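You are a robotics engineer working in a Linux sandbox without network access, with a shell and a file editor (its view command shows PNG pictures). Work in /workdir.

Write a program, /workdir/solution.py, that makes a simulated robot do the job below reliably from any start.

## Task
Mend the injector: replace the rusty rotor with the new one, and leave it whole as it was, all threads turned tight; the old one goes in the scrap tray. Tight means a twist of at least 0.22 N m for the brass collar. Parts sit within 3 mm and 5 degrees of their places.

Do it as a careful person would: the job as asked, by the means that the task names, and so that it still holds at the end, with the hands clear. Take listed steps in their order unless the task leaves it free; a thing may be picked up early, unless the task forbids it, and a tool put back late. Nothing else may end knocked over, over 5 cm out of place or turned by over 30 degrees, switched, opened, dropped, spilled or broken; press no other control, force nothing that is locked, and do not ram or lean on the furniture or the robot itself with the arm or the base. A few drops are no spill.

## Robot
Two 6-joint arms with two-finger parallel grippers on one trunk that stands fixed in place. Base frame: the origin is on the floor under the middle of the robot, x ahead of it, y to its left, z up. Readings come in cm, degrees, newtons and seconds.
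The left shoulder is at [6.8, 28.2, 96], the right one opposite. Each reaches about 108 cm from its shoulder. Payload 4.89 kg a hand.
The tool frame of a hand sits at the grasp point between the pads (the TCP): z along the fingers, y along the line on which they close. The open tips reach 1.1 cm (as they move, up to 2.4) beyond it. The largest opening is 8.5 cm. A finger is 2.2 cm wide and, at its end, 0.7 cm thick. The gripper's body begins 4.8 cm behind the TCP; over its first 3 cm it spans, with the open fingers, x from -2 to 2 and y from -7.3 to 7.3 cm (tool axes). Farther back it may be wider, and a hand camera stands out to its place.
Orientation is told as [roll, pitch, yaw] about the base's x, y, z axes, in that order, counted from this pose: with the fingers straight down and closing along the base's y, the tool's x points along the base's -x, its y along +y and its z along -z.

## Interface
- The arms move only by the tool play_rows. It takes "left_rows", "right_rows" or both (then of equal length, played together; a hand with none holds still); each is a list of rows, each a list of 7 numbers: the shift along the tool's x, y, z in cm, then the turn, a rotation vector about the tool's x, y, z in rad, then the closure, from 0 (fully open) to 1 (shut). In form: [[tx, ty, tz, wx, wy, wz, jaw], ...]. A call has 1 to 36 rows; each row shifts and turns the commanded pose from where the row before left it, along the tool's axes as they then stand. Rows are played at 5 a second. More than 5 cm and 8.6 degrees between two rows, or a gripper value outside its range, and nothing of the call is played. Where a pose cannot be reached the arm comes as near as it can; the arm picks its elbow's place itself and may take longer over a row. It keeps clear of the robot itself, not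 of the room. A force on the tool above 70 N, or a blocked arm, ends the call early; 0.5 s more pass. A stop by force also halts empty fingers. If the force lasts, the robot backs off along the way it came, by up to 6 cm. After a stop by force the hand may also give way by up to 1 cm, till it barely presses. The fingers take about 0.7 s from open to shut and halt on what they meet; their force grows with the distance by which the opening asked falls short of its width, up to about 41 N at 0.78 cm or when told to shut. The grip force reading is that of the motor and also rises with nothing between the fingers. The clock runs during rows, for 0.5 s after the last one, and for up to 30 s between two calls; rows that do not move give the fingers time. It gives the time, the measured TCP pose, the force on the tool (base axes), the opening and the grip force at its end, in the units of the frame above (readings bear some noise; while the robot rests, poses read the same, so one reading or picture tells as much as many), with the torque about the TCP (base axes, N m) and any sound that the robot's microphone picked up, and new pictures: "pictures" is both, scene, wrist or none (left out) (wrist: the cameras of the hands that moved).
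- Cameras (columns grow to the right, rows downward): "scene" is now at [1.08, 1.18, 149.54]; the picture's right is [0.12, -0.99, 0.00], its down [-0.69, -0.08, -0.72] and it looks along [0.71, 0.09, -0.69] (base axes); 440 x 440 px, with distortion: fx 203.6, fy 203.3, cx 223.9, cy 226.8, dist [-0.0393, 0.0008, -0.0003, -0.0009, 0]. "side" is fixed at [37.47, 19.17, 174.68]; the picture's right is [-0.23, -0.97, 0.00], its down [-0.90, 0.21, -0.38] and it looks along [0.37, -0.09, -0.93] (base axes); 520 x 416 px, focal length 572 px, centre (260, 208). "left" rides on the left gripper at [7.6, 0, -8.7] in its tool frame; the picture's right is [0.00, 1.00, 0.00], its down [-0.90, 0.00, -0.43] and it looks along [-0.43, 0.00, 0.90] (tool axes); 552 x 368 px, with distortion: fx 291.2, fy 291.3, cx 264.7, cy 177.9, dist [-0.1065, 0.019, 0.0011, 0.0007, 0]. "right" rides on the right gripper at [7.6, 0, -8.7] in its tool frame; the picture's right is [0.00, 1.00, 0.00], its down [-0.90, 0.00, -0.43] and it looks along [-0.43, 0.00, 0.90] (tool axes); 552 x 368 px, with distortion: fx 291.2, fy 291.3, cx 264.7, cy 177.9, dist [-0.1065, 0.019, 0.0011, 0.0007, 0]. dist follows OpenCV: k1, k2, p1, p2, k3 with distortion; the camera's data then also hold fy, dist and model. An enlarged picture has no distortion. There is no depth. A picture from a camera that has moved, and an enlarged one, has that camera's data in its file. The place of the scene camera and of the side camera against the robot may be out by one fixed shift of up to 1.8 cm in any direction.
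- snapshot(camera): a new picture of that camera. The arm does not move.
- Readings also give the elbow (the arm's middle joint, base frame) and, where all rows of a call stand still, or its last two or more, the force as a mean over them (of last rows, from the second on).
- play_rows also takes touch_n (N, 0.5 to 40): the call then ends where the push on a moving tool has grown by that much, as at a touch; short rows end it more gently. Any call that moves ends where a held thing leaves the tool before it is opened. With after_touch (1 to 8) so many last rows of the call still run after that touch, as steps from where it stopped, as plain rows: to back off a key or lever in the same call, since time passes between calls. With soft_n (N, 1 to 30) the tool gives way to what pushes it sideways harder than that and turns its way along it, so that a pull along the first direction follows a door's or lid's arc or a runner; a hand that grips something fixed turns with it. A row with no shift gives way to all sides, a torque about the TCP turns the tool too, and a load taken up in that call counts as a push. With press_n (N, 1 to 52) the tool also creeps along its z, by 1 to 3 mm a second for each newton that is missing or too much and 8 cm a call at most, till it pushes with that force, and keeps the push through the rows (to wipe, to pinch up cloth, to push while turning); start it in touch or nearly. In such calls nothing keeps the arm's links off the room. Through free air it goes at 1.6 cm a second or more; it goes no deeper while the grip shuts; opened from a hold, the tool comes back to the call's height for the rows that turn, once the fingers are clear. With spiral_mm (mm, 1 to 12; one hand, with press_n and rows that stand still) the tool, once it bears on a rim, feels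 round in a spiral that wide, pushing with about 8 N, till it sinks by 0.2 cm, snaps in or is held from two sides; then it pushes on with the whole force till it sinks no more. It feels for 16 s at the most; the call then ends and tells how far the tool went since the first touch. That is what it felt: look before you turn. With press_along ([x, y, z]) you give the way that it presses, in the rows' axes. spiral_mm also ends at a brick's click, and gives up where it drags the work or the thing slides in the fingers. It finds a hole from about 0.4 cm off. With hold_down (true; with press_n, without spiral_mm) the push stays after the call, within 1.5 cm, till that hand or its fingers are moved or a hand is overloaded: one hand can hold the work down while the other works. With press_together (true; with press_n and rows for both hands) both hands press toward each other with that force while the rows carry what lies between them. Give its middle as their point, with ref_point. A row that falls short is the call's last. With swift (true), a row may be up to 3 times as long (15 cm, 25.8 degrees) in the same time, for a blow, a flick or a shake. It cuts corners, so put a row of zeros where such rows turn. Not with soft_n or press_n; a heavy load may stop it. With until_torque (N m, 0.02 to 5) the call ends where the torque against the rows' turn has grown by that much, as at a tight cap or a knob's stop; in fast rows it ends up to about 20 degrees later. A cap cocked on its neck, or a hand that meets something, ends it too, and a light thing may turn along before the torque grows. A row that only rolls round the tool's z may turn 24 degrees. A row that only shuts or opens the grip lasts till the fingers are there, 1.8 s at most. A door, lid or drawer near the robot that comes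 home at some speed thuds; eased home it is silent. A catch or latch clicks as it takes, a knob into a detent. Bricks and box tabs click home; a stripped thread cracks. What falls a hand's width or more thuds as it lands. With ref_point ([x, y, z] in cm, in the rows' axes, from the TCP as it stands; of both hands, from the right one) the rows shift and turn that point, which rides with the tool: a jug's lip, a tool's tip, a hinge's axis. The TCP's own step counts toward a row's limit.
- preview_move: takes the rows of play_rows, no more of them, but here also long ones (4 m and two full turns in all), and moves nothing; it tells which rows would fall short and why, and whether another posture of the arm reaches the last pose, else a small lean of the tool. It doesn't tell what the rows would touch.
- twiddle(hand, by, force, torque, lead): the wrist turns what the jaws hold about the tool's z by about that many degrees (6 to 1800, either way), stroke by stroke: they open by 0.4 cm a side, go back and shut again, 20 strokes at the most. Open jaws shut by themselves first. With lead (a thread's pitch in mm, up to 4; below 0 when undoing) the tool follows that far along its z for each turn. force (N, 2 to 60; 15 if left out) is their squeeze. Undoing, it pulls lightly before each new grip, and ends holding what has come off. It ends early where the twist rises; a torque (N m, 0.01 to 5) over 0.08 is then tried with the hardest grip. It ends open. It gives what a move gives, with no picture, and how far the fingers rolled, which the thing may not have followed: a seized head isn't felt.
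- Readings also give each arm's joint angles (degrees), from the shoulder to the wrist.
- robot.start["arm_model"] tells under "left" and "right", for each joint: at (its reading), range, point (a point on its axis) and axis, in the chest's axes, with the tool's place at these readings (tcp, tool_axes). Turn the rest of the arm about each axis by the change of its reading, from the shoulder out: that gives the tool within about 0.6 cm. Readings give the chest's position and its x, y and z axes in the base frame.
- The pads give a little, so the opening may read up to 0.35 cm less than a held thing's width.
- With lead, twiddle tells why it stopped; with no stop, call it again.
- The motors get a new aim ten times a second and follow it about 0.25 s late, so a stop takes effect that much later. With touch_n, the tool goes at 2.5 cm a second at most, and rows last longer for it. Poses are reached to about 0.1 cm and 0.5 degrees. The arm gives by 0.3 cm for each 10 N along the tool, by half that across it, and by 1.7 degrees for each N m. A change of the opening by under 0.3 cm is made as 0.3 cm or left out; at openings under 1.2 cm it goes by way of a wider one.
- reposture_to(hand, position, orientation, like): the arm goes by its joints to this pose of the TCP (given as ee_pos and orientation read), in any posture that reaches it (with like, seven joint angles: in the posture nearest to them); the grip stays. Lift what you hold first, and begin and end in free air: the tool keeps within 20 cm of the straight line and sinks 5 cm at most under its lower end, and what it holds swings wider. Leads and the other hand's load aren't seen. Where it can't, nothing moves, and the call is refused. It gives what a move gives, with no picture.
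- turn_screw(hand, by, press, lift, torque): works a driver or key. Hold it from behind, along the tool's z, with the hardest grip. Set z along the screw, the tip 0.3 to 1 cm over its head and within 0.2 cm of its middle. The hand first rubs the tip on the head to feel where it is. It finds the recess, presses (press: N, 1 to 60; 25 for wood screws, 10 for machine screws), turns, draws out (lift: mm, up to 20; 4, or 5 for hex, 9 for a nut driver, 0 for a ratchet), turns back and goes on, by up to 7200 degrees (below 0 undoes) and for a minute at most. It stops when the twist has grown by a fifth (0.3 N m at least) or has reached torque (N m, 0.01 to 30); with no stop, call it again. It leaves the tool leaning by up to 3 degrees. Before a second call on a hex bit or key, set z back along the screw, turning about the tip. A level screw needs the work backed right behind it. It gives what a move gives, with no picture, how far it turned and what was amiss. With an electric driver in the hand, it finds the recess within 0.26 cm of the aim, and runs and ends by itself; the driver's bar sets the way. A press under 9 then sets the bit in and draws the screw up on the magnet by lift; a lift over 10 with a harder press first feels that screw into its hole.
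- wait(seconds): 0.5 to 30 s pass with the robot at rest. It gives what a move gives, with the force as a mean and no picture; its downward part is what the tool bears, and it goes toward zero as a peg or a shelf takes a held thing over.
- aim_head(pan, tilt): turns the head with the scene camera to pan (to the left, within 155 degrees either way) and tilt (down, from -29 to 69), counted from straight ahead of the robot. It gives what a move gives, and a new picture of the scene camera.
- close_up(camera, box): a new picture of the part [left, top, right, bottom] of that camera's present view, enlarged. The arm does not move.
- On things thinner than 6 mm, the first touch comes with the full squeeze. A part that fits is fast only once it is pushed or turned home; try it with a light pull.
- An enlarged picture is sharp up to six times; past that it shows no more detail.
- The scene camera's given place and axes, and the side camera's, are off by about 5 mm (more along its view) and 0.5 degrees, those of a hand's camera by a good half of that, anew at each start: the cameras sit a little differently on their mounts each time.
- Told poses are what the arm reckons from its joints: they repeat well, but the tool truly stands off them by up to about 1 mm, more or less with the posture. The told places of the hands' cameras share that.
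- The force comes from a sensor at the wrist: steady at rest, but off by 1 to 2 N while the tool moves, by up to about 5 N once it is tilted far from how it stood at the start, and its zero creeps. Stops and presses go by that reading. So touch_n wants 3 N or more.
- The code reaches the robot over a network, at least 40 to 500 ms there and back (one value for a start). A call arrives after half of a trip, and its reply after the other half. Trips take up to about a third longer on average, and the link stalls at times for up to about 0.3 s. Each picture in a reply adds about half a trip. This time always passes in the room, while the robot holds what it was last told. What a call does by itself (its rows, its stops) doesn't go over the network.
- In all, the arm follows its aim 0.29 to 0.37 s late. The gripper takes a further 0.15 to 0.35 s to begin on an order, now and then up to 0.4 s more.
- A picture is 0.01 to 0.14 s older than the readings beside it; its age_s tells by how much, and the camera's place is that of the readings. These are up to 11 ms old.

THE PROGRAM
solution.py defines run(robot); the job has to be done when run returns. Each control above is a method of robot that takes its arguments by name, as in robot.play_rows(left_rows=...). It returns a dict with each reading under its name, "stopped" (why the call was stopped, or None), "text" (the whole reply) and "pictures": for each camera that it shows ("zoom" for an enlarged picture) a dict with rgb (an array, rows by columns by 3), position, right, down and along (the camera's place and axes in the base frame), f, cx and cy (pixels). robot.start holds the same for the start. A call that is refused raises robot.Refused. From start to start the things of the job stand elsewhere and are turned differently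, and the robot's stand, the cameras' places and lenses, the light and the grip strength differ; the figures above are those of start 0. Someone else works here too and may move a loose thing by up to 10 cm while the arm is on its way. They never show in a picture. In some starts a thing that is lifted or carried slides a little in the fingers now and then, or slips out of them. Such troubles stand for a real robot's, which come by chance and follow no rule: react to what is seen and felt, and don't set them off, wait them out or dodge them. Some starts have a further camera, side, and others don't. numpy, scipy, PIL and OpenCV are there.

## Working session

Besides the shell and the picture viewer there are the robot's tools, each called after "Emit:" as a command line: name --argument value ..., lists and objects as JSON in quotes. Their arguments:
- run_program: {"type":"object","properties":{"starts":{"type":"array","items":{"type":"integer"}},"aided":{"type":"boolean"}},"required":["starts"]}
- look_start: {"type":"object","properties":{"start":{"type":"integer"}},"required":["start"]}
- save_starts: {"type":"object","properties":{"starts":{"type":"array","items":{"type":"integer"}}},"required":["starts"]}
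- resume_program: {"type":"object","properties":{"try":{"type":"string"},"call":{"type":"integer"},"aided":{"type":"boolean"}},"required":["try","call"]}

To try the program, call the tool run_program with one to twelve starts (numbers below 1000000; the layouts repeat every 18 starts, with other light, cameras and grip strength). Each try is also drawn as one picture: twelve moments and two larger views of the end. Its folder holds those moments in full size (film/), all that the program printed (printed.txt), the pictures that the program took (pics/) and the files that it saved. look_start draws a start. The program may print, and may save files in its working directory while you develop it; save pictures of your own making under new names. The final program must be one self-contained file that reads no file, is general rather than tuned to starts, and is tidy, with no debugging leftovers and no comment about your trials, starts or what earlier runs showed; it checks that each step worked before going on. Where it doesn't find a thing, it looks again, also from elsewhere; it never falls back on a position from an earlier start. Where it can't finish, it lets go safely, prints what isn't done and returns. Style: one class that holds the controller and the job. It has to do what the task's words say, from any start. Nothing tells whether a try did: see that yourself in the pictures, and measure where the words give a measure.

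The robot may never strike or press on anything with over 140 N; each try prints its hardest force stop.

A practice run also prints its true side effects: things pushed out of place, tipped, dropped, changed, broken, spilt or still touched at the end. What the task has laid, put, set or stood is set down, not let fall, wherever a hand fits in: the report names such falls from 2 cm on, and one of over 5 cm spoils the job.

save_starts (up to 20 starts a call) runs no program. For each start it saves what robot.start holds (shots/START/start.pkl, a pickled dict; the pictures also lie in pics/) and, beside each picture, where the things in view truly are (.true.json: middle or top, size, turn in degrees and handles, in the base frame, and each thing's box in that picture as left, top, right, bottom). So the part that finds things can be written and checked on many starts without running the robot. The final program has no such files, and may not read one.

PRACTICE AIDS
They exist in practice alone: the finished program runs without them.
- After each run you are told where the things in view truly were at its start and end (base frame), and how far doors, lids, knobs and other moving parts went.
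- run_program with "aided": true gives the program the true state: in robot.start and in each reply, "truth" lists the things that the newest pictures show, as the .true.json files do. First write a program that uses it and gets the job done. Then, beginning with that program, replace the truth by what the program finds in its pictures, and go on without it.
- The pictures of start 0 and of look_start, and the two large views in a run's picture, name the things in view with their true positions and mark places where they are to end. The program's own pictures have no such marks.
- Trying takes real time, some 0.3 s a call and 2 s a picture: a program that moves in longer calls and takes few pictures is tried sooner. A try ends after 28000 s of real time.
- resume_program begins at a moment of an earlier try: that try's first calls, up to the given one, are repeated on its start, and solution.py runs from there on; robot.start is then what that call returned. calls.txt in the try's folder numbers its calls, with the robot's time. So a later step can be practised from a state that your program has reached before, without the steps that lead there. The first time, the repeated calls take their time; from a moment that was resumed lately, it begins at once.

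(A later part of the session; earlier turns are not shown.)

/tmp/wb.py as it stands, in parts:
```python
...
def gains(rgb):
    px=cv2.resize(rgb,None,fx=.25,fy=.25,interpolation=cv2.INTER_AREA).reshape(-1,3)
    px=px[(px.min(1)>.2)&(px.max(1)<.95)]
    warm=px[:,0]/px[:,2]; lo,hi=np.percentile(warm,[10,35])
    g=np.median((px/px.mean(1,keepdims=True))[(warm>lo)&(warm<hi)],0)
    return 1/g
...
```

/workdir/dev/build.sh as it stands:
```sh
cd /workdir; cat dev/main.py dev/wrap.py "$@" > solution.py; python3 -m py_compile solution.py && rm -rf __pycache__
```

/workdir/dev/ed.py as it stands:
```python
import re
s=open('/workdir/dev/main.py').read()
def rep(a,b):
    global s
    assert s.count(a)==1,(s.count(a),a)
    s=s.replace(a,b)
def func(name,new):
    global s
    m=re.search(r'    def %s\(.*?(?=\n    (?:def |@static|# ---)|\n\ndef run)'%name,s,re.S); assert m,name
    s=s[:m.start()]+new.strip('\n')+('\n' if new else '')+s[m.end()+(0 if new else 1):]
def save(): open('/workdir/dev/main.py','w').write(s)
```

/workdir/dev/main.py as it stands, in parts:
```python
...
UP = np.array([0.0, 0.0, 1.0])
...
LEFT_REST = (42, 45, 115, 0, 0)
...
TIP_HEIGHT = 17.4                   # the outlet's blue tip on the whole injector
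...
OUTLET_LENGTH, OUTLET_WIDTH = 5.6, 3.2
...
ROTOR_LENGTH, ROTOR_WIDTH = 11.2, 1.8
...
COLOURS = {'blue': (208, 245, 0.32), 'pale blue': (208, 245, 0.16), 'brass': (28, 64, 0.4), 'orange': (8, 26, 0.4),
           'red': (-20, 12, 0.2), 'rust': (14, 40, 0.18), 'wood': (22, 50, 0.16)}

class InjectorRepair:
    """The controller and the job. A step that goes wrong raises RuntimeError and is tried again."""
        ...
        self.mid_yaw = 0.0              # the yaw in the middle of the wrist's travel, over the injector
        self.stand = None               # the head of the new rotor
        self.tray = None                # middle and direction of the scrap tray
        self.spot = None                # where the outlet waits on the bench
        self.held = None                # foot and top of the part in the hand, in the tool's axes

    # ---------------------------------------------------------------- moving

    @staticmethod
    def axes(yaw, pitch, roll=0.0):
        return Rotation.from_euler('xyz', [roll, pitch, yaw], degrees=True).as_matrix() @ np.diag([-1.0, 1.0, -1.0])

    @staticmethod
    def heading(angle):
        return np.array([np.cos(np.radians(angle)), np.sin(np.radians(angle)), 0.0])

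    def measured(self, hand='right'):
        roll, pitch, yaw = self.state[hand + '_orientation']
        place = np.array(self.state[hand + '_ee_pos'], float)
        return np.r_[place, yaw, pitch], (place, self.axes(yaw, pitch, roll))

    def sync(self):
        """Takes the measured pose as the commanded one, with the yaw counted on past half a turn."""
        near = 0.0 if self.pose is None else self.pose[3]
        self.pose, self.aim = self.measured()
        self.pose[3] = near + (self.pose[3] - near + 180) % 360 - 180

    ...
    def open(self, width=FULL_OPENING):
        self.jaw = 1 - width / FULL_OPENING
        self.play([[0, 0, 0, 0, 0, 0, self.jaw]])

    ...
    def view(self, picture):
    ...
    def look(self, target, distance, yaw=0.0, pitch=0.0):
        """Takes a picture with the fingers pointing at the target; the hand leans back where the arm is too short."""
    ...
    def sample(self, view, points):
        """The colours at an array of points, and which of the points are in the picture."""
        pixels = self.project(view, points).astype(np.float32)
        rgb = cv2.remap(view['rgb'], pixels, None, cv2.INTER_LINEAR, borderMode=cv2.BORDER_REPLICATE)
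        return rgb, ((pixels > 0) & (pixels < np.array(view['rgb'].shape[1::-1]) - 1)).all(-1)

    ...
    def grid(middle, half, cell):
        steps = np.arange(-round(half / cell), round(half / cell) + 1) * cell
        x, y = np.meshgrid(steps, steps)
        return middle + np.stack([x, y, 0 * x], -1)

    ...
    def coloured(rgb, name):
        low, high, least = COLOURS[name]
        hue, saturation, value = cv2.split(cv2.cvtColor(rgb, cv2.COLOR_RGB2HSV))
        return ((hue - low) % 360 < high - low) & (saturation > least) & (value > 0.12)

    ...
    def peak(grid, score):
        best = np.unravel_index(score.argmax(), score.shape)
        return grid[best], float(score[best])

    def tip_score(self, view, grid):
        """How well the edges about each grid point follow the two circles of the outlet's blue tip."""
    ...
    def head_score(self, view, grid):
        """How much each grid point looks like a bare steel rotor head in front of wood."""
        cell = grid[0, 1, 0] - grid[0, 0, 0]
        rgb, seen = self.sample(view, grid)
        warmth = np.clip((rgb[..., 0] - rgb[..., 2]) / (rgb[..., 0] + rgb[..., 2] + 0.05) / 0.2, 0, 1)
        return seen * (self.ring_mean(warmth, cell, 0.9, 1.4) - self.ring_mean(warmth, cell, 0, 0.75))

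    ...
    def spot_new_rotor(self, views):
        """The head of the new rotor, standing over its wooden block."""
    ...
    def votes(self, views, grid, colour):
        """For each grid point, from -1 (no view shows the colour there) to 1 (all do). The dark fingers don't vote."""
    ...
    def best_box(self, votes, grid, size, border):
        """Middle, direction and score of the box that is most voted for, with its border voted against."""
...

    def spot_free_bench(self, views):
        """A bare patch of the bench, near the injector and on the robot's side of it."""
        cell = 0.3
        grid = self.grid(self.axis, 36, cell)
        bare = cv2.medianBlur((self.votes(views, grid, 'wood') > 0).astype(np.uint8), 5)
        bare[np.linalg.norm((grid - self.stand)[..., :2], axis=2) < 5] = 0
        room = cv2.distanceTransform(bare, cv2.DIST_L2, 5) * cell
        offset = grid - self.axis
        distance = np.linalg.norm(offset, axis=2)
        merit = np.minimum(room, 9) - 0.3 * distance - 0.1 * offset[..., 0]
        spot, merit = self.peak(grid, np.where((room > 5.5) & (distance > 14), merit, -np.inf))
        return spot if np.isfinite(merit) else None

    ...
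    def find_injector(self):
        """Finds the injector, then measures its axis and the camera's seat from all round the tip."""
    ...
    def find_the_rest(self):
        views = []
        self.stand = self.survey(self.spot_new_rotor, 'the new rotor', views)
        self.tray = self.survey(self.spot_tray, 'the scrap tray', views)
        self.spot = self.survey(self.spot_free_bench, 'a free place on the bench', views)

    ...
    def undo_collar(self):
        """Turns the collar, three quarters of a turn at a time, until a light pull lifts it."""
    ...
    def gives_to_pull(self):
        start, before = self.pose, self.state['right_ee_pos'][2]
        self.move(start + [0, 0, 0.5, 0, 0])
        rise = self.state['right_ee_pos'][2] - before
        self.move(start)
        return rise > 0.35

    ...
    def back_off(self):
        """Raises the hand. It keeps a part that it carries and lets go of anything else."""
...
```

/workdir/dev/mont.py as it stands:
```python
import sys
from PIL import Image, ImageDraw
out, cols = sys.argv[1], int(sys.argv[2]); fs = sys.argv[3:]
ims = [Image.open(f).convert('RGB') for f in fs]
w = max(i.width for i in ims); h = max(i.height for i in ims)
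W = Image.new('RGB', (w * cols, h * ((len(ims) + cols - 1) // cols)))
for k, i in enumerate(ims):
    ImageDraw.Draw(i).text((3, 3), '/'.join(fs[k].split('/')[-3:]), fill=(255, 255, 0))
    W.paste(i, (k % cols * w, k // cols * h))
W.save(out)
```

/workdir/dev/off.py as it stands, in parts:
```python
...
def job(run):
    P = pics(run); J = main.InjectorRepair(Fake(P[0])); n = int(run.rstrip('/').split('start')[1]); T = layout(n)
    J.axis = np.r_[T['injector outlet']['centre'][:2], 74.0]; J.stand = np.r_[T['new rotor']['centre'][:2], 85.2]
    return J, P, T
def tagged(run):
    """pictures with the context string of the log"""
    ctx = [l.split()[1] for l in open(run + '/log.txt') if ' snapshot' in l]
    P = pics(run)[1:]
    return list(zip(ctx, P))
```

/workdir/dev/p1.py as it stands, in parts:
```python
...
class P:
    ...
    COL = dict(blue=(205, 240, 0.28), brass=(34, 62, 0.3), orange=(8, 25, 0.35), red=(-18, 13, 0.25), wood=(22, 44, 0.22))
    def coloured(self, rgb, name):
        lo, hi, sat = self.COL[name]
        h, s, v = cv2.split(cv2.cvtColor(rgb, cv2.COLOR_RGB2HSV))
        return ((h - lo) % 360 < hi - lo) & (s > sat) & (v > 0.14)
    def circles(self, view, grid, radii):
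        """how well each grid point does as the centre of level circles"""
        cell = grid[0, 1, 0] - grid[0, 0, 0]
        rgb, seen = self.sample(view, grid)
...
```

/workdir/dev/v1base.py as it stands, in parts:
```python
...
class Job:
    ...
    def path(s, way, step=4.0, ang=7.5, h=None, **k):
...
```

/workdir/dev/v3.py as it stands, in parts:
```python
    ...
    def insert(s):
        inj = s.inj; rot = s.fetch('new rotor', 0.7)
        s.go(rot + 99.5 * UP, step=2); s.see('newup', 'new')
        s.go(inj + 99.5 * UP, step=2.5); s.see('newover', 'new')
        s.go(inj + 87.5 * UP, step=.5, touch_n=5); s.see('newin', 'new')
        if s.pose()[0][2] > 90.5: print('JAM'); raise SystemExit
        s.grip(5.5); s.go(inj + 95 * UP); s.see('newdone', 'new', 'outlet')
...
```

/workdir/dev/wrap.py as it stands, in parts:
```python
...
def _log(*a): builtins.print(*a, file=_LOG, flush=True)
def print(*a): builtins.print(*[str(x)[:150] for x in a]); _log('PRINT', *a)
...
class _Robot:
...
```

View /tmp/m.png

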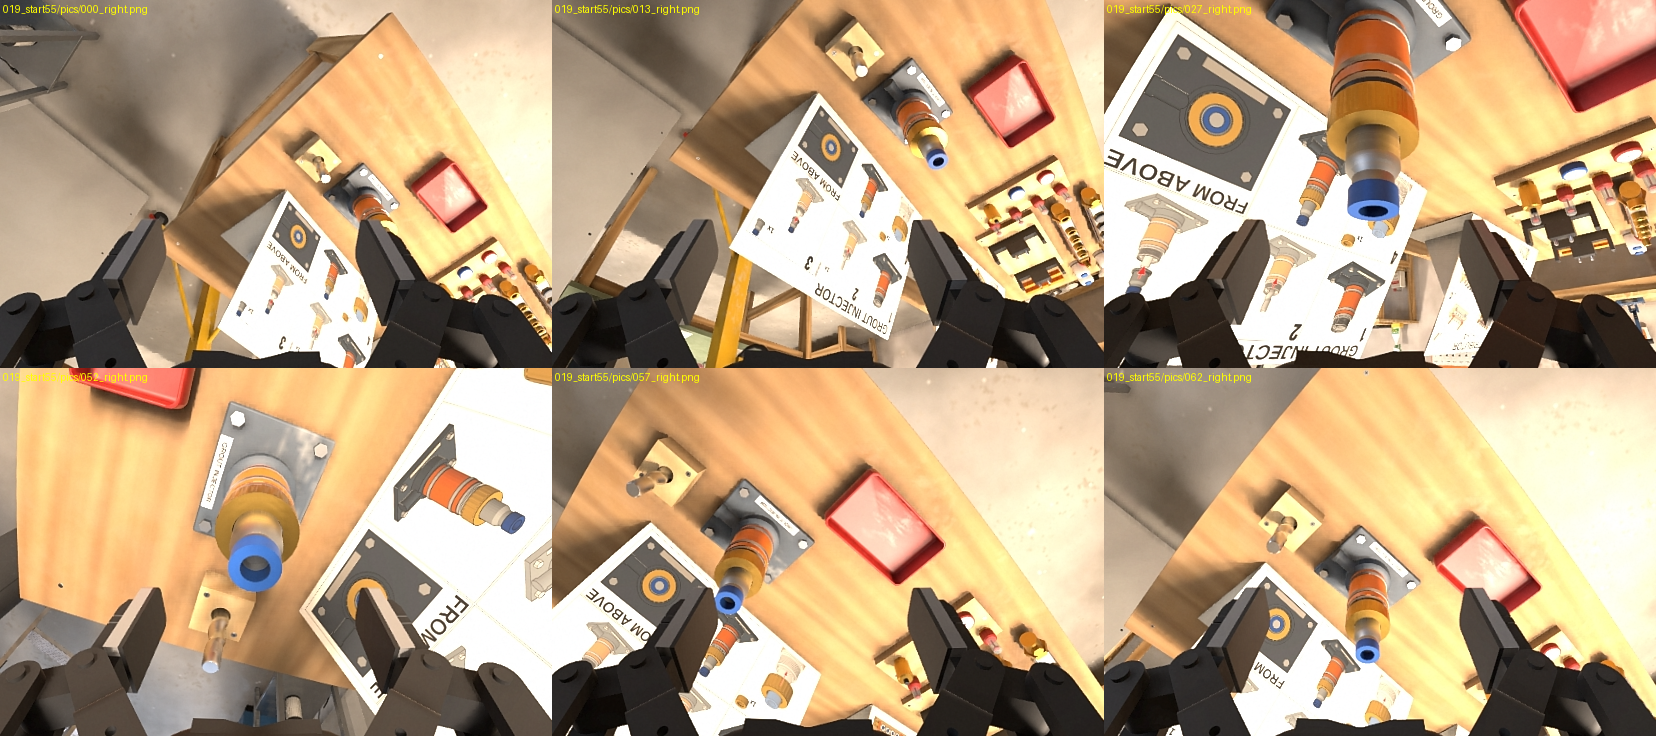

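```bash
cd /workdir; python3 - <<'E'
exec(open('/workdir/dev/ed.py').read())
rep("return rise > 0.35","return rise > 0.12")
save()
E
python3 /tmp/cs.py runs/019_start55; cat > /tmp/t3.py <<'E'
import sys; sys.path.insert(0,'/workdir/dev')
from off import *
U=main.UP
J,P,T=job('runs/019_start55'); TP=tagged('runs/019_start55')
V=[J.view(p) for c,p in TP if 'find_the_rest' in c][:7]
rows=[]
for v in V[:3]:
    g=J.grid(J.axis,36,.15); rgb=J.sample(v,g)[0]
    hs=J.head_score(v,J.grid(J.stand,3,.1)); b=J.sample(v,J.grid(J.stand-7.7*U,2.2,.4))[0]
    print('head',hs.max(),'block',np.median(cv2.cvtColor(b,cv2.COLOR_RGB2HSV).reshape(-1,3),0))
    m=np.dstack([J.coloured(rgb,'red'),J.coloured(rgb,'wood'),J.coloured(rgb,'blue')]).astype(np.float32)
    rows.append(np.vstack([rgb/rgb.max(),m]))
cv2.imwrite('/tmp/m.png',(np.hstack(rows)[:,:,::-1]*255).astype(np.uint8))
E
python3 /tmp/t3.py
```

```text
019_start55 g [0.53 0.59 0.66] blue 212 0.43 0.52| brass 34 0.58 0.40| orange 20 0.55 0.41| trayfl 2 0.13 0.53| trayrim 4 0.54 0.49| wood 40 0.35 0.53| block 52 0.28 0.53| head 209 0.06 0.33|
head 0.8215479 block [48.51  0.28  0.52]
head 0.665209 block [54.54  0.16  0.52]
head 0.557672 block [59.23  0.2   0.52]
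```

View /tmp/m.png

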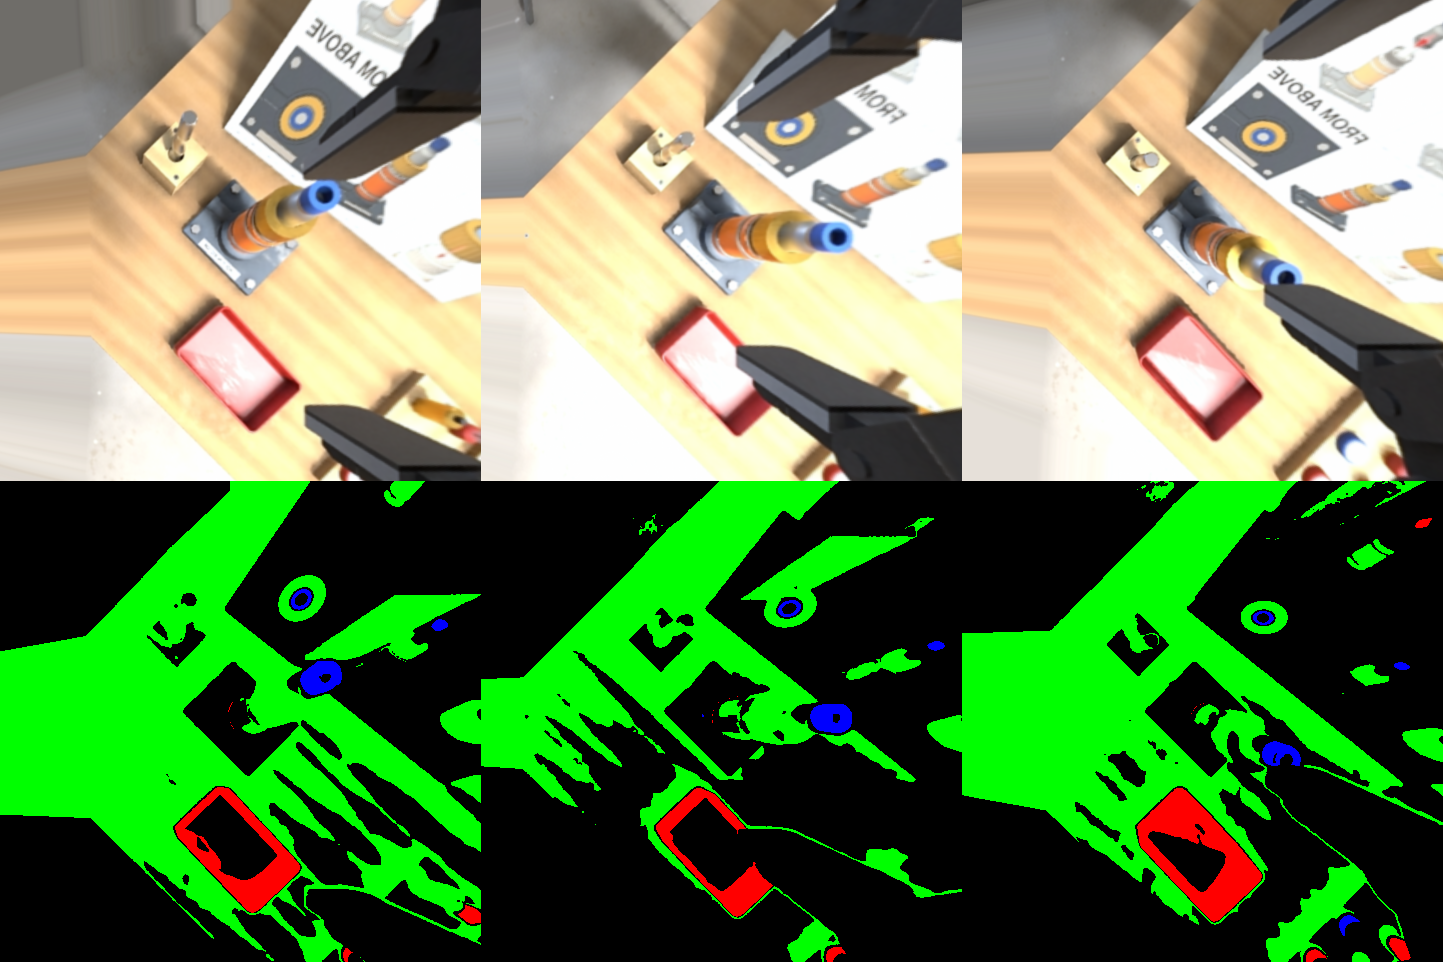

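```bash
cd /workdir; python3 - <<'E'
exec(open('/workdir/dev/ed.py').read())
rep('''    @staticmethod
    def coloured(rgb, name):
        low, high, least = COLOURS[name]
        hue, saturation, value = cv2.split(cv2.cvtColor(rgb, cv2.COLOR_RGB2HSV))
        return ((hue - low) % 360 < high - low) & (saturation > least) & (value > 0.12)
''','''    def coloured(self, rgb, name):
        """Which pixels have that colour; overexposed ones may be paler."""
        low, high, least = COLOURS[name]
        hue, saturation, value = cv2.split(cv2.cvtColor(rgb, cv2.COLOR_RGB2HSV))
        least = np.where(value > 0.97 * self.gains.min(), least / 3, least)
        return ((hue - low) % 360 < high - low) & (saturation > least) & (value > 0.12)
''')
rep("'wood': (22, 50, 0.16)","'wood': (22, 64, 0.16)")
save()
E
cat > /tmp/t4.py <<'E'
import sys; sys.path.insert(0,'/workdir/dev')
from off import *
U=main.UP
for run in sys.argv[1:]:
  J,P,T=job(run); TP=tagged(run)
  V=[J.view(p) for c,p in TP if 'find_the_rest' in c][:3]
  grid=J.grid(J.axis+2.45*U,45,.3); print(run,J.best_box(J.votes(V,grid,'red'),grid,main.TRAY_SIZE,2.0),J.spot_new_rotor(V)-J.stand,J.spot_free_bench(V)-J.axis)
E
python3 /tmp/t4.py runs/019_start55 runs/019_start24 runs/019_start48
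cat > dev/dropx.py <<'E'


# ---- dev experiment: let each part go mid-carry and see how it lands
import random
def _drop_play(self, rows, **g):
    ctx = [f.function for f in inspect.stack()[1:5]]
    if getattr(self, 'armed', 0) and self.held is not None and len(rows) > 5 and ('carry' in ctx or 'hover_level' in ctx) and abs(np.array(rows)[:, :2]).sum() > 5:
        self.armed = 0; k = self.rng.randrange(0, len(rows) - 3)
        j = 1 - (self.state['right_width'] + 1.6) / 8.5
        rows = rows[:k] + [r[:6] + [j] for r in rows[k:k + 4]]
        self.state = self.robot.play_rows(right_rows=rows); self.sync(); self.open(0); _log('DROPPED at row', k)
        raise RuntimeError('test drop')
    return _play(self, rows, **g)
_play = InjectorRepair.play; InjectorRepair.play = _drop_play
def run(robot):
    J = InjectorRepair(_Robot(robot)); J.rng = random.Random(int(robot.start['right_ee_pos'][0] * 1000))
    J.sync(); J.robot.play_rows(left_rows=J.rows(*J.measured('left'), [LEFT_REST], 4.0, 7.0)[0])
    J.find_injector(); J.find_the_rest(); J.undo_collar()
    for step in (J.put_outlet_aside, J.scrap_old_rotor, J.fit_new_rotor):
        J.armed = 1
        for _ in range(3):
            try: step()
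            except RuntimeError as e: _log('ERR', e)
            J.back_off()
            if not J.armed: break
        _log('AFTER', step.__name__)
        for place in ((-10, 9), (-17, 0), (-10, -9)): J.look(J.axis + (*place, 0), 32)
E
dev/build.sh dev/dropx.py
```

```text
runs/019_start55 (array([72.7 , 15.8 , 76.45]), 48, 0.6157152056694031) [-0.3 -0.1  0. ] [-14.1   6.    0. ]
runs/019_start24 (array([66.3 , 16.7 , 76.45]), 48, 0.8492535352706909) [-0.05  0.2   0.  ] [-13.5   6.9   0. ]
runs/019_start48 (array([80.4 , 17.3 , 76.45]), 48, 0.750383734703064) [-0.45 -0.25  0.  ] [-13.5   6.9   0. ]
```

Emit:
run_program --starts '[106,107,108,109,110,111,112,113,114,115,116,55]' --aided true

```text
start 106: the program ran to its end; ended at 256 s after 197 calls; force stops 0; side effects: worm worn was dropped, not set down; picture: runs/020_start106/film.png
truly, at the start (base frame, cm): new rotor middle [71.1, -27.9, 79.6], turned -135.0 degrees; injector outlet middle [81.3, -17.0, 88.6], turned -135.0 degrees; brass collar middle [81.3, -17.0, 85.7], turned -135.0 degrees; worm scrap top [79.9, 2.1, 74.4], turned -133.0 degrees
truly, at the end (base frame, cm): new rotor middle [84.8, -27.1, 75.0], turned -94.0 degrees; injector outlet middle [70.2, -13.9, 76.1], turned 2.0 degrees; brass collar middle [71.6, -14.9, 76.9], turned 67.0 degrees; rusty rotor middle [87.7, -9.3, 75.8], turned -40.0 degrees; worm scrap top [79.9, 2.1, 74.4], turned -133.0 degrees; injector leaflet middle [103.2, -33.2, 87.3], turned -140.0 degrees; scrap tray middle [79.9, 2.1, 75.7], turned -133.0 degrees

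start 107: the program ran to its end; ended at 266 s after 191 calls; force stops 0; side effects: worm worn was dropped, not set down; picture: runs/020_start107/film.png
truly, at the start (base frame, cm): new rotor middle [60.5, -24.4, 79.6], turned -135.0 degrees; injector outlet middle [70.7, -13.4, 88.6], turned -135.0 degrees; brass collar middle [70.7, -13.4, 85.7], turned -135.0 degrees; worm scrap top [69.3, 5.7, 74.4], turned -133.0 degrees; scrap tray middle [69.3, 5.7, 75.7], turned -133.0 degrees
truly, at the end (base frame, cm): new rotor middle [68.1, -19.6, 76.2], turned -96.0 degrees; injector outlet middle [59.6, -9.0, 76.8], turned -97.0 degrees; brass collar middle [60.4, -8.8, 75.1], turned -93.0 degrees; rusty rotor middle [65.7, 3.8, 76.9], turned 94.0 degrees; worm scrap top [69.3, 5.7, 74.4], turned -133.0 degrees; injector leaflet middle [85.3, -23.0, 87.3], turned -133.0 degrees; scrap tray middle [69.3, 5.7, 75.7], turned -133.0 degrees

start 108: the program ran to its end; ended at 289 s after 202 calls; force stops 0; side effects: worm worn was dropped, not set down; picture: runs/020_start108/film.png
truly, at the start (base frame, cm): new rotor middle [64.0, -6.7, 79.6], turned -135.0 degrees; injector outlet middle [74.2, 4.2, 88.6], turned -135.0 degrees; brass collar middle [74.2, 4.2, 85.7], turned -135.0 degrees; worm scrap top [72.8, 23.3, 74.4], turned -133.0 degrees; scrap tray middle [72.8, 23.3, 75.7], turned -133.0 degrees
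truly, at the end (base frame, cm): new rotor middle [81.9, 1.0, 75.0], turned -45.0 degrees; injector outlet middle [63.3, 11.1, 76.8], turned 152.0 degrees; brass collar middle [63.6, 11.7, 75.1], turned -36.0 degrees; rusty rotor middle [79.6, 10.6, 75.8], turned -73.0 degrees; worm scrap top [72.8, 23.3, 74.4], turned -133.0 degrees; injector leaflet middle [88.7, -7.1, 87.3], turned -135.0 degrees; scrap tray middle [72.8, 23.3, 75.7], turned -133.0 degrees

start 109: the program ran to its end; ended at 301 s after 198 calls; force stops 0; side effects: none; picture: runs/020_start109/film.png
truly, at the start (base frame, cm): new rotor middle [64.0, -13.8, 79.6], turned -135.0 degrees; injector outlet middle [74.2, -2.8, 88.6], turned -135.0 degrees; brass collar middle [74.2, -2.8, 85.7], turned -135.0 degrees; worm scrap top [72.8, 16.2, 74.4], turned -133.0 degrees; scrap tray middle [72.8, 16.2, 75.7], turned -133.0 degrees
truly, at the end (base frame, cm): new rotor middle [84.1, -7.3, 75.0], turned -51.0 degrees; injector outlet middle [53.9, 4.5, 76.8], turned -56.0 degrees; brass collar middle [54.3, 5.1, 75.1], turned 13.0 degrees; rusty rotor middle [68.7, 13.5, 77.0], turned 111.0 degrees; worm scrap top [72.6, 16.4, 74.4], turned -133.0 degrees; injector leaflet middle [94.5, -14.0, 87.3], turned -141.0 degrees; scrap tray middle [72.6, 16.4, 75.7], turned -133.0 degrees

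start 110: the program ran to its end; ended at 310 s after 203 calls; force stops 0; side effects: none; picture: runs/020_start110/film.png
truly, at the start (base frame, cm): new rotor middle [67.5, -31.5, 79.6], turned -135.0 degrees; injector outlet middle [77.8, -20.5, 88.6], turned -135.0 degrees; brass collar middle [77.8, -20.5, 85.7], turned -135.0 degrees; worm scrap top [76.4, -1.4, 74.4], turned -133.0 degrees
truly, at the end (base frame, cm): new rotor middle [71.7, -38.5, 75.0], turned 180.0 degrees; injector outlet middle [73.7, -3.7, 77.2], turned -171.0 degrees; brass collar middle [73.7, -3.7, 75.5], turned 165.0 degrees; rusty rotor middle [77.8, -20.5, 82.6], turned -135.0 degrees; worm scrap top [76.4, -1.4, 74.4], turned -133.0 degrees; injector leaflet middle [99.7, -30.4, 87.3], turned -117.0 degrees; scrap tray middle [76.4, -1.4, 75.7], turned -133.0 degrees

start 111: the program ran to its end; ended at 264 s after 197 calls; force stops 0; side effects: worm worn was dropped, not set down; picture: runs/020_start111/film.png
truly, at the start (base frame, cm): new rotor middle [71.1, -20.9, 79.6], turned -135.0 degrees; injector outlet middle [81.3, -9.9, 88.6], turned -135.0 degrees; brass collar middle [81.3, -9.9, 85.7], turned -135.0 degrees; worm scrap top [79.9, 9.2, 74.4], turned -133.0 degrees
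truly, at the end (base frame, cm): new rotor middle [87.6, -20.2, 75.0], turned -107.0 degrees; injector outlet middle [64.1, -1.0, 76.8], turned -111.0 degrees; brass collar middle [64.0, -1.0, 75.1], turned 140.0 degrees; rusty rotor middle [82.1, 2.7, 75.0], turned 115.0 degrees; worm scrap top [78.2, 11.9, 74.4], turned -153.0 degrees; injector leaflet middle [100.0, -29.2, 87.3], turned -129.0 degrees; scrap tray middle [78.2, 11.9, 75.7], turned -153.0 degrees

start 112: the program ran to its end; ended at 287 s after 201 calls; force stops 0; side effects: worm worn was dropped, not set down; picture: runs/020_start112/film.png
truly, at the start (base frame, cm): new rotor middle [71.1, -20.9, 79.6], turned -135.0 degrees; injector outlet middle [81.3, -9.9, 88.6], turned -135.0 degrees; brass collar middle [81.3, -9.9, 85.7], turned -135.0 degrees; worm scrap top [79.9, 9.2, 74.4], turned -133.0 degrees
truly, at the end (base frame, cm): new rotor middle [83.3, -25.5, 75.0], turned 7.0 degrees; injector outlet middle [65.8, -3.1, 76.8], turned -146.0 degrees; brass collar middle [65.9, -3.1, 75.1], turned 120.0 degrees; rusty rotor middle [78.4, 8.7, 75.4], turned 158.0 degrees; worm scrap top [79.8, 9.0, 74.4], turned -133.0 degrees; injector leaflet middle [101.5, -30.4, 87.3], turned -130.0 degrees; scrap tray middle [79.8, 9.0, 75.7], turned -133.0 degrees

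start 113: the program ran to its end; ended at 275 s after 198 calls; force stops 0; side effects: worm worn was dropped, not set down; picture: runs/020_start113/film.png
truly, at the start (base frame, cm): new rotor middle [53.4, -17.3, 79.6], turned -135.0 degrees; injector outlet middle [63.6, -6.4, 88.6], turned -135.0 degrees; brass collar middle [63.6, -6.4, 85.7], turned -135.0 degrees; worm scrap top [62.2, 12.7, 74.4], turned -133.0 degrees; injector leaflet middle [80.6, -22.0, 87.3], turned -129.0 degrees
truly, at the end (base frame, cm): new rotor middle [55.6, -9.7, 75.0], turned -135.0 degrees; injector outlet middle [50.5, 0.6, 76.8], turned -128.0 degrees; brass collar middle [50.5, 0.5, 75.1], turned 130.0 degrees; rusty rotor middle [61.7, 11.7, 75.4], turned -16.0 degrees; worm scrap top [62.3, 12.6, 74.4], turned -133.0 degrees; injector leaflet middle [80.6, -22.0, 87.3], turned -129.0 degrees; scrap tray middle [62.3, 12.6, 75.7], turned -133.0 degrees

start 114: the program ran to its end; ended at 291 s after 198 calls; force stops 0; side effects: worm worn was dropped, not set down; picture: runs/020_start114/film.png
truly, at the start (base frame, cm): new rotor middle [56.9, -13.8, 79.6], turned -135.0 degrees; injector outlet middle [67.2, -2.8, 88.6], turned -135.0 degrees; brass collar middle [67.2, -2.8, 85.7], turned -135.0 degrees; worm scrap top [65.8, 16.2, 74.4], turned -133.0 degrees; scrap tray middle [65.8, 16.2, 75.7], turned -133.0 degrees
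truly, at the end (base frame, cm): new rotor middle [69.7, -17.7, 75.0], turned -148.0 degrees; injector outlet middle [55.3, -0.2, 76.5], turned -18.0 degrees; brass collar middle [55.3, -0.3, 76.6], turned 68.0 degrees; rusty rotor middle [70.1, 11.4, 75.0], turned -84.0 degrees; worm scrap top [64.6, 18.0, 74.4], turned -144.0 degrees; injector leaflet middle [91.9, -10.7, 87.3], turned -120.0 degrees; scrap tray middle [64.6, 18.0, 75.7], turned -144.0 degrees

start 115: the program ran to its end; ended at 285 s after 198 calls; force stops 0; side effects: worm worn was dropped, not set down; picture: runs/020_start115/film.png
truly, at the start (base frame, cm): new rotor middle [64.0, -13.8, 79.6], turned -135.0 degrees; injector outlet middle [74.2, -2.8, 88.6], turned -135.0 degrees; brass collar middle [74.2, -2.8, 85.7], turned -135.0 degrees; worm scrap top [72.8, 16.2, 74.4], turned -133.0 degrees
truly, at the end (base frame, cm): new rotor middle [72.2, -21.1, 75.0], turned -178.0 degrees; injector outlet middle [62.0, 1.9, 76.8], turned -110.0 degrees; brass collar middle [65.8, -0.5, 75.7], turned -3.0 degrees; rusty rotor middle [64.0, 4.9, 75.0], turned 60.0 degrees; worm scrap top [73.9, 18.1, 74.4], turned -130.0 degrees; injector leaflet middle [96.2, -19.1, 87.3], turned -121.0 degrees; scrap tray middle [73.9, 18.1, 75.7], turned -130.0 degrees

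start 116: the program ran to its end; ended at 252 s after 202 calls; force stops 0; side effects: worm worn was dropped, not set down; picture: runs/020_start116/film.png
truly, at the start (base frame, cm): new rotor middle [71.1, -13.8, 79.6], turned -135.0 degrees; injector outlet middle [81.3, -2.8, 88.6], turned -135.0 degrees; brass collar middle [81.3, -2.8, 85.7], turned -135.0 degrees; worm scrap top [79.9, 16.2, 74.4], turned -133.0 degrees; scrap tray middle [79.9, 16.2, 75.7], turned -133.0 degrees
truly, at the end (base frame, cm): new rotor middle [73.4, -18.5, 75.0], turned 141.0 degrees; injector outlet middle [67.7, 3.6, 76.8], turned -132.0 degrees; brass collar middle [67.7, 3.7, 75.1], turned 127.0 degrees; rusty rotor middle [81.3, -2.8, 82.6], turned -125.0 degrees; worm scrap top [79.9, 16.2, 74.4], turned -133.0 degrees; injector leaflet middle [94.5, -17.2, 87.3], turned -130.0 degrees; scrap tray middle [79.9, 16.2, 75.7], turned -133.0 degrees

start 55: the program ran to its end; ended at 326 s after 202 calls; force stops 0; side effects: worm rotor on the floor; worm worn was dropped, not set down; picture: runs/020_start55/film.png
truly, at the start (base frame, cm): new rotor middle [64.0, -13.8, 79.6], turned -135.0 degrees; injector outlet middle [74.2, -2.8, 88.6], turned -135.0 degrees; brass collar middle [74.2, -2.8, 85.7], turned -135.0 degrees; worm scrap top [72.8, 16.2, 74.4], turned -133.0 degrees; scrap tray middle [72.8, 16.2, 75.7], turned -133.0 degrees
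truly, at the end (base frame, cm): new rotor middle [51.7, -31.0, 1.0], turned 134.0 degrees; injector outlet middle [65.7, 1.7, 76.8], turned -154.0 degrees; brass collar middle [65.7, 1.7, 75.1], turned 117.0 degrees; rusty rotor middle [67.5, 13.9, 77.1], turned 46.0 degrees; worm scrap top [71.9, 16.8, 74.4], turned -139.0 degrees; injector leaflet middle [94.3, -13.7, 87.3], turned -141.0 degrees; scrap tray middle [71.9, 16.8, 75.7], turned -139.0 degrees
```

```bash
cd /workdir
for n in 106 107 108 109 110 111 112 113 114 115 116 55; do ls runs/020_start$n/pics/*_right.png | tail -2 | head -1; done > /tmp/fl; python3 dev/mont.py /tmp/m.png 4 $(cat /tmp/fl); python3 -c "
from PIL import Image; i=Image.open('/tmp/m.png'); i.resize((i.width*9//10,i.height*9//10),Image.LANCZOS).save('/tmp/m.png')"; grep -h -E "DROPPED|ERR" runs/020_*/log.txt | sort | uniq -c | sort -rn | head -30 | cut -c1-120
```

```text
     36 ERR test drop
     13 DROPPED at row 3
      4 DROPPED at row 1
      3 DROPPED at row 6
      3 DROPPED at row 2
      3 DROPPED at row 0
      2 DROPPED at row 5
      1 ERR stopped in row 7 (right hand): the held thing left the tool
      1 DROPPED at row 9
      1 DROPPED at row 8
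      1 DROPPED at row 7
      1 DROPPED at row 28
      1 DROPPED at row 27
      1 DROPPED at row 22
      1 DROPPED at row 19
      1 DROPPED at row 14
```

View /tmp/m.png

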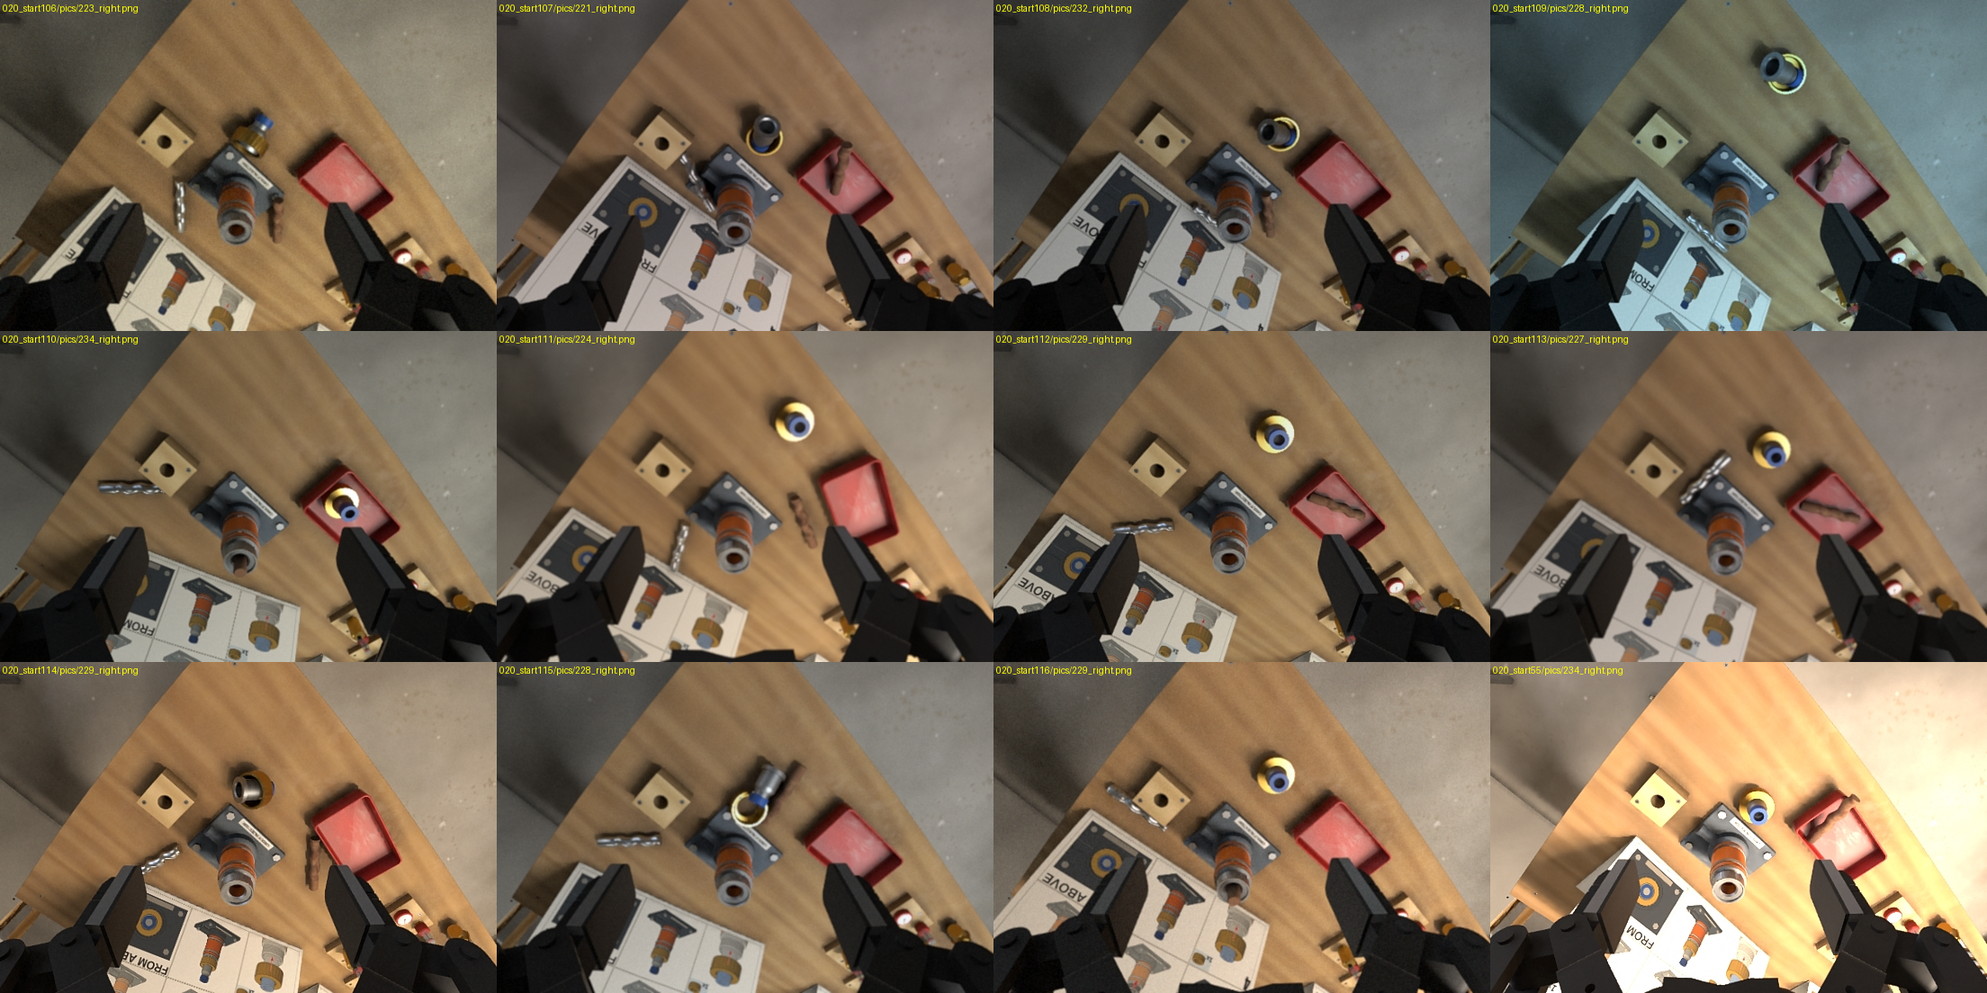

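```bash
cd /workdir
cp dev/main.py dev/main_v019.py
python3 - <<'E'
exec(open('/workdir/dev/ed.py').read())
import re
m=re.search(r"# Least hue.*?\}\n",s,re.S)
s=s[:m.start()]+"""# The ranges of hue and of saturation.
COLOURS = {'blue': (208, 245, 0.32, 1), 'pale blue': (208, 245, 0.16, 1), 'brass': (28, 64, 0.4, 1),
           'orange': (8, 26, 0.4, 1), 'red': (-20, 12, 0.2, 1), 'rust': (12, 26.5, 0.2, 0.55),
           'wood': (22, 64, 0.16, 1), 'steel': (0, 360, 0, 0.22)}
"""+s[m.end():]
func('coloured','''
    def coloured(self, rgb, name):
        """Which pixels have that colour; overexposed ones may be paler."""
        low, high, least, most = COLOURS[name]
        hue, saturation, value = cv2.split(cv2.cvtColor(rgb, cv2.COLOR_RGB2HSV))
        fade = np.where(value > 0.97 * self.gains.min(), 0.33, 1)
        return ((hue - low) % 360 <= high - low) & (saturation >= least * fade) & (saturation <= most) & (value > 0.12)
''')
rep('''    def spot_free_bench(self, views):''','''    def spot_lying_rotor(self, views, colour):
        """The middle and the direction of a rotor that lies on the bench, or leans on something low."""
        grids = [self.grid(self.axis + height * UP, 27, 0.2) for height in (1, 2, 3)]
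        found = [self.best_box(self.votes(views, grid, colour), grid, (ROTOR_LENGTH, ROTOR_WIDTH), 1.5) for grid in grids]
        middle, angle, score = max(found, key=lambda match: match[2])
        return (middle, angle) if score > 0.35 else None

    def spot_outlet(self, views):
        """The tip of the upright outlet, on the injector or on the bench, where the views agree on it."""
        found = []
        for height, half in ((TIP_HEIGHT, 3), (OUTLET_LENGTH + 0.4, 27)):
            grid = self.grid(self.axis + height * UP, half, 0.1)
            scores = [cv2.dilate(self.tip_score(view, grid), np.ones((7, 7))) for view in views]
            found.append(self.peak(grid, np.sort(scores, 0)[-3:].mean(0)))
        tip, score = max(found, key=lambda match: match[1])
        return tip if score > 0.33 else None

    def spot_free_bench(self, views):''')
save()
E
cat > /tmp/t5.py <<'E'
import sys,time; sys.path.insert(0,'/workdir/dev')
from off import *
U=main.UP
def truth(run):
    out={}
    for l in [l for l in open(run+'/log.txt') if 'snapshot' in l][-3:]:
        for m in re.finditer(r'\| ([a-z ]+) \[(.*?)\] y(\S+) t(\d+)',l): out[m[1]]=(np.array(eval(m[2])),float(m[3]),int(m[4]))
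    return out
for run in sys.argv[1:]:
  J,P,T=job(run); V=[J.view(p) for p in P[-3:]]; tr=truth(run); o=[run[9:]]
  try: J.mount=np.array([float(x) for x in re.findall(r'[-\d.e]+',[l for l in open(run+'/log.txt') if '= fit_tip' in l][1].split('] [')[1])])*[1,1,1,0,0,0]
  except Exception as e: pass
  t0=time.time()
  for col,nm in (('rust','rusty rotor'),('steel','new rotor')):
    F=[J.best_box(J.votes(V,g,col),g,(11.2,1.8),1.5) for g in [J.grid(J.axis+h*U,27,.2) for h in (1,2,3)]]
    m,a,s=max(F,key=lambda x:x[2]); t=tr.get(nm)
    o.append('%s %.2f a%d err %s (y%s t%s)'%(col,s,a,m-t[0] if t else m,*(t[1:] if t else (0,0))))
  t1=time.time()
  g=J.grid(J.axis+6*U,27,.1); S=[cv2.dilate(J.tip_score(v,g),np.ones((7,7))) for v in V]; p,s=J.peak(g,np.mean(S,0)); t=tr['injector outlet']
  o.append('outlet %.2f %s t%d'%(s,(p-t[0])[:2],t[2])); print(' | '.join(o),'%.1f %.1f'%(t1-t0,time.time()-t1))
E
python3 /tmp/t5.py runs/020_*
```

```text
start106 | rust 0.77 a6 err [ 0.  -0.3 -0.8] (y-40.0 t100) | steel 0.77 a174 err [ 0.3 -0.5  0. ] (y-94.0 t90) | outlet 0.38 [ 18.1 -23.5] t106 2.5 0.3
start107 | rust 0.71 a0 err [-0.8 -0.2  0.1] (y94.0 t108) | steel 0.58 a45 err [ 0.2 10.2 -1.2] (y-96.0 t82) | outlet 0.64 [ 11.6 -19.8] t130 2.4 0.3
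start108 | rust 0.72 a9 err [-0.6 -0.2  0.2] (y-73.0 t100) | steel 0.69 a45 err [-10.1   7.4   0. ] (y-45.0 t90) | outlet 0.50 [ 11.1 -23.5] t128 2.3 0.3
start109 | rust 0.65 a162 err [-0.7  0.5  0. ] (y111.0 t109) | steel 0.61 a45 err [-12.1   8.9   0. ] (y-51.0 t90) | outlet 0.47 [ 25.8 -22. ] t127 2.3 0.3
start110 | rust -0.00 a0 err [-27.  -27.   -7.6] (y-135.0 t0) | steel 0.63 a90 err [-0.1 -0.4  0. ] (y180.0 t90) | outlet 0.60 [-0.4 -0.2] t0 2.5 0.3
start111 | rust 0.90 a24 err [0. 0. 0.] (y115.0 t90) | steel 0.68 a162 err [ 0.1 -0.1  0. ] (y-107.0 t90) | outlet 0.62 [-0.4 -0.3] t0 2.2 0.3
start112 | rust 0.84 a69 err [ 0.3  0.2 -0.4] (y158.0 t90) | steel 0.71 a96 err [-0.2 -0.6  0. ] (y7.0 t90) | outlet 0.64 [-0.4 -0.5] t0 2.3 0.3
start113 | rust 0.81 a75 err [ 0.1  0.3 -0.4] (y-16.0 t90) | steel 0.69 a135 err [-0.2 -0.1  1. ] (y-135.0 t90) | outlet 0.62 [-0.3 -0.3] t0 2.2 0.3
start114 | rust 0.86 a6 err [0.5 0.  0. ] (y-84.0 t90) | steel 0.68 a123 err [0.1 0.1 0. ] (y-148.0 t90) | outlet 0.43 [ 24.2 -19.1] t116 2.3 0.3
start115 | rust 0.78 a153 err [0.2 0.1 0. ] (y60.0 t90) | steel 0.85 a90 err [0.  0.1 1. ] (y-178.0 t90) | outlet 0.36 [ 21.8 -29.4] t69 2.2 0.3
start116 | rust 0.00 a0 err [-27.  -27.   -7.6] (y-125.0 t0) | steel 0.58 a45 err [ 5.7 19.7  0. ] (y141.0 t90) | outlet 0.64 [ 13.  -27.4] t0 2.2 0.3
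start55 | rust 0.69 a144 err [-0.5  0.3 -0.1] (y46.0 t110) | steel 0.70 a39 err [46.3 41.6 74. ] (y134.0 t90) | outlet 0.52 [ 13.6 -19.2] t0 2.3 0.3
```

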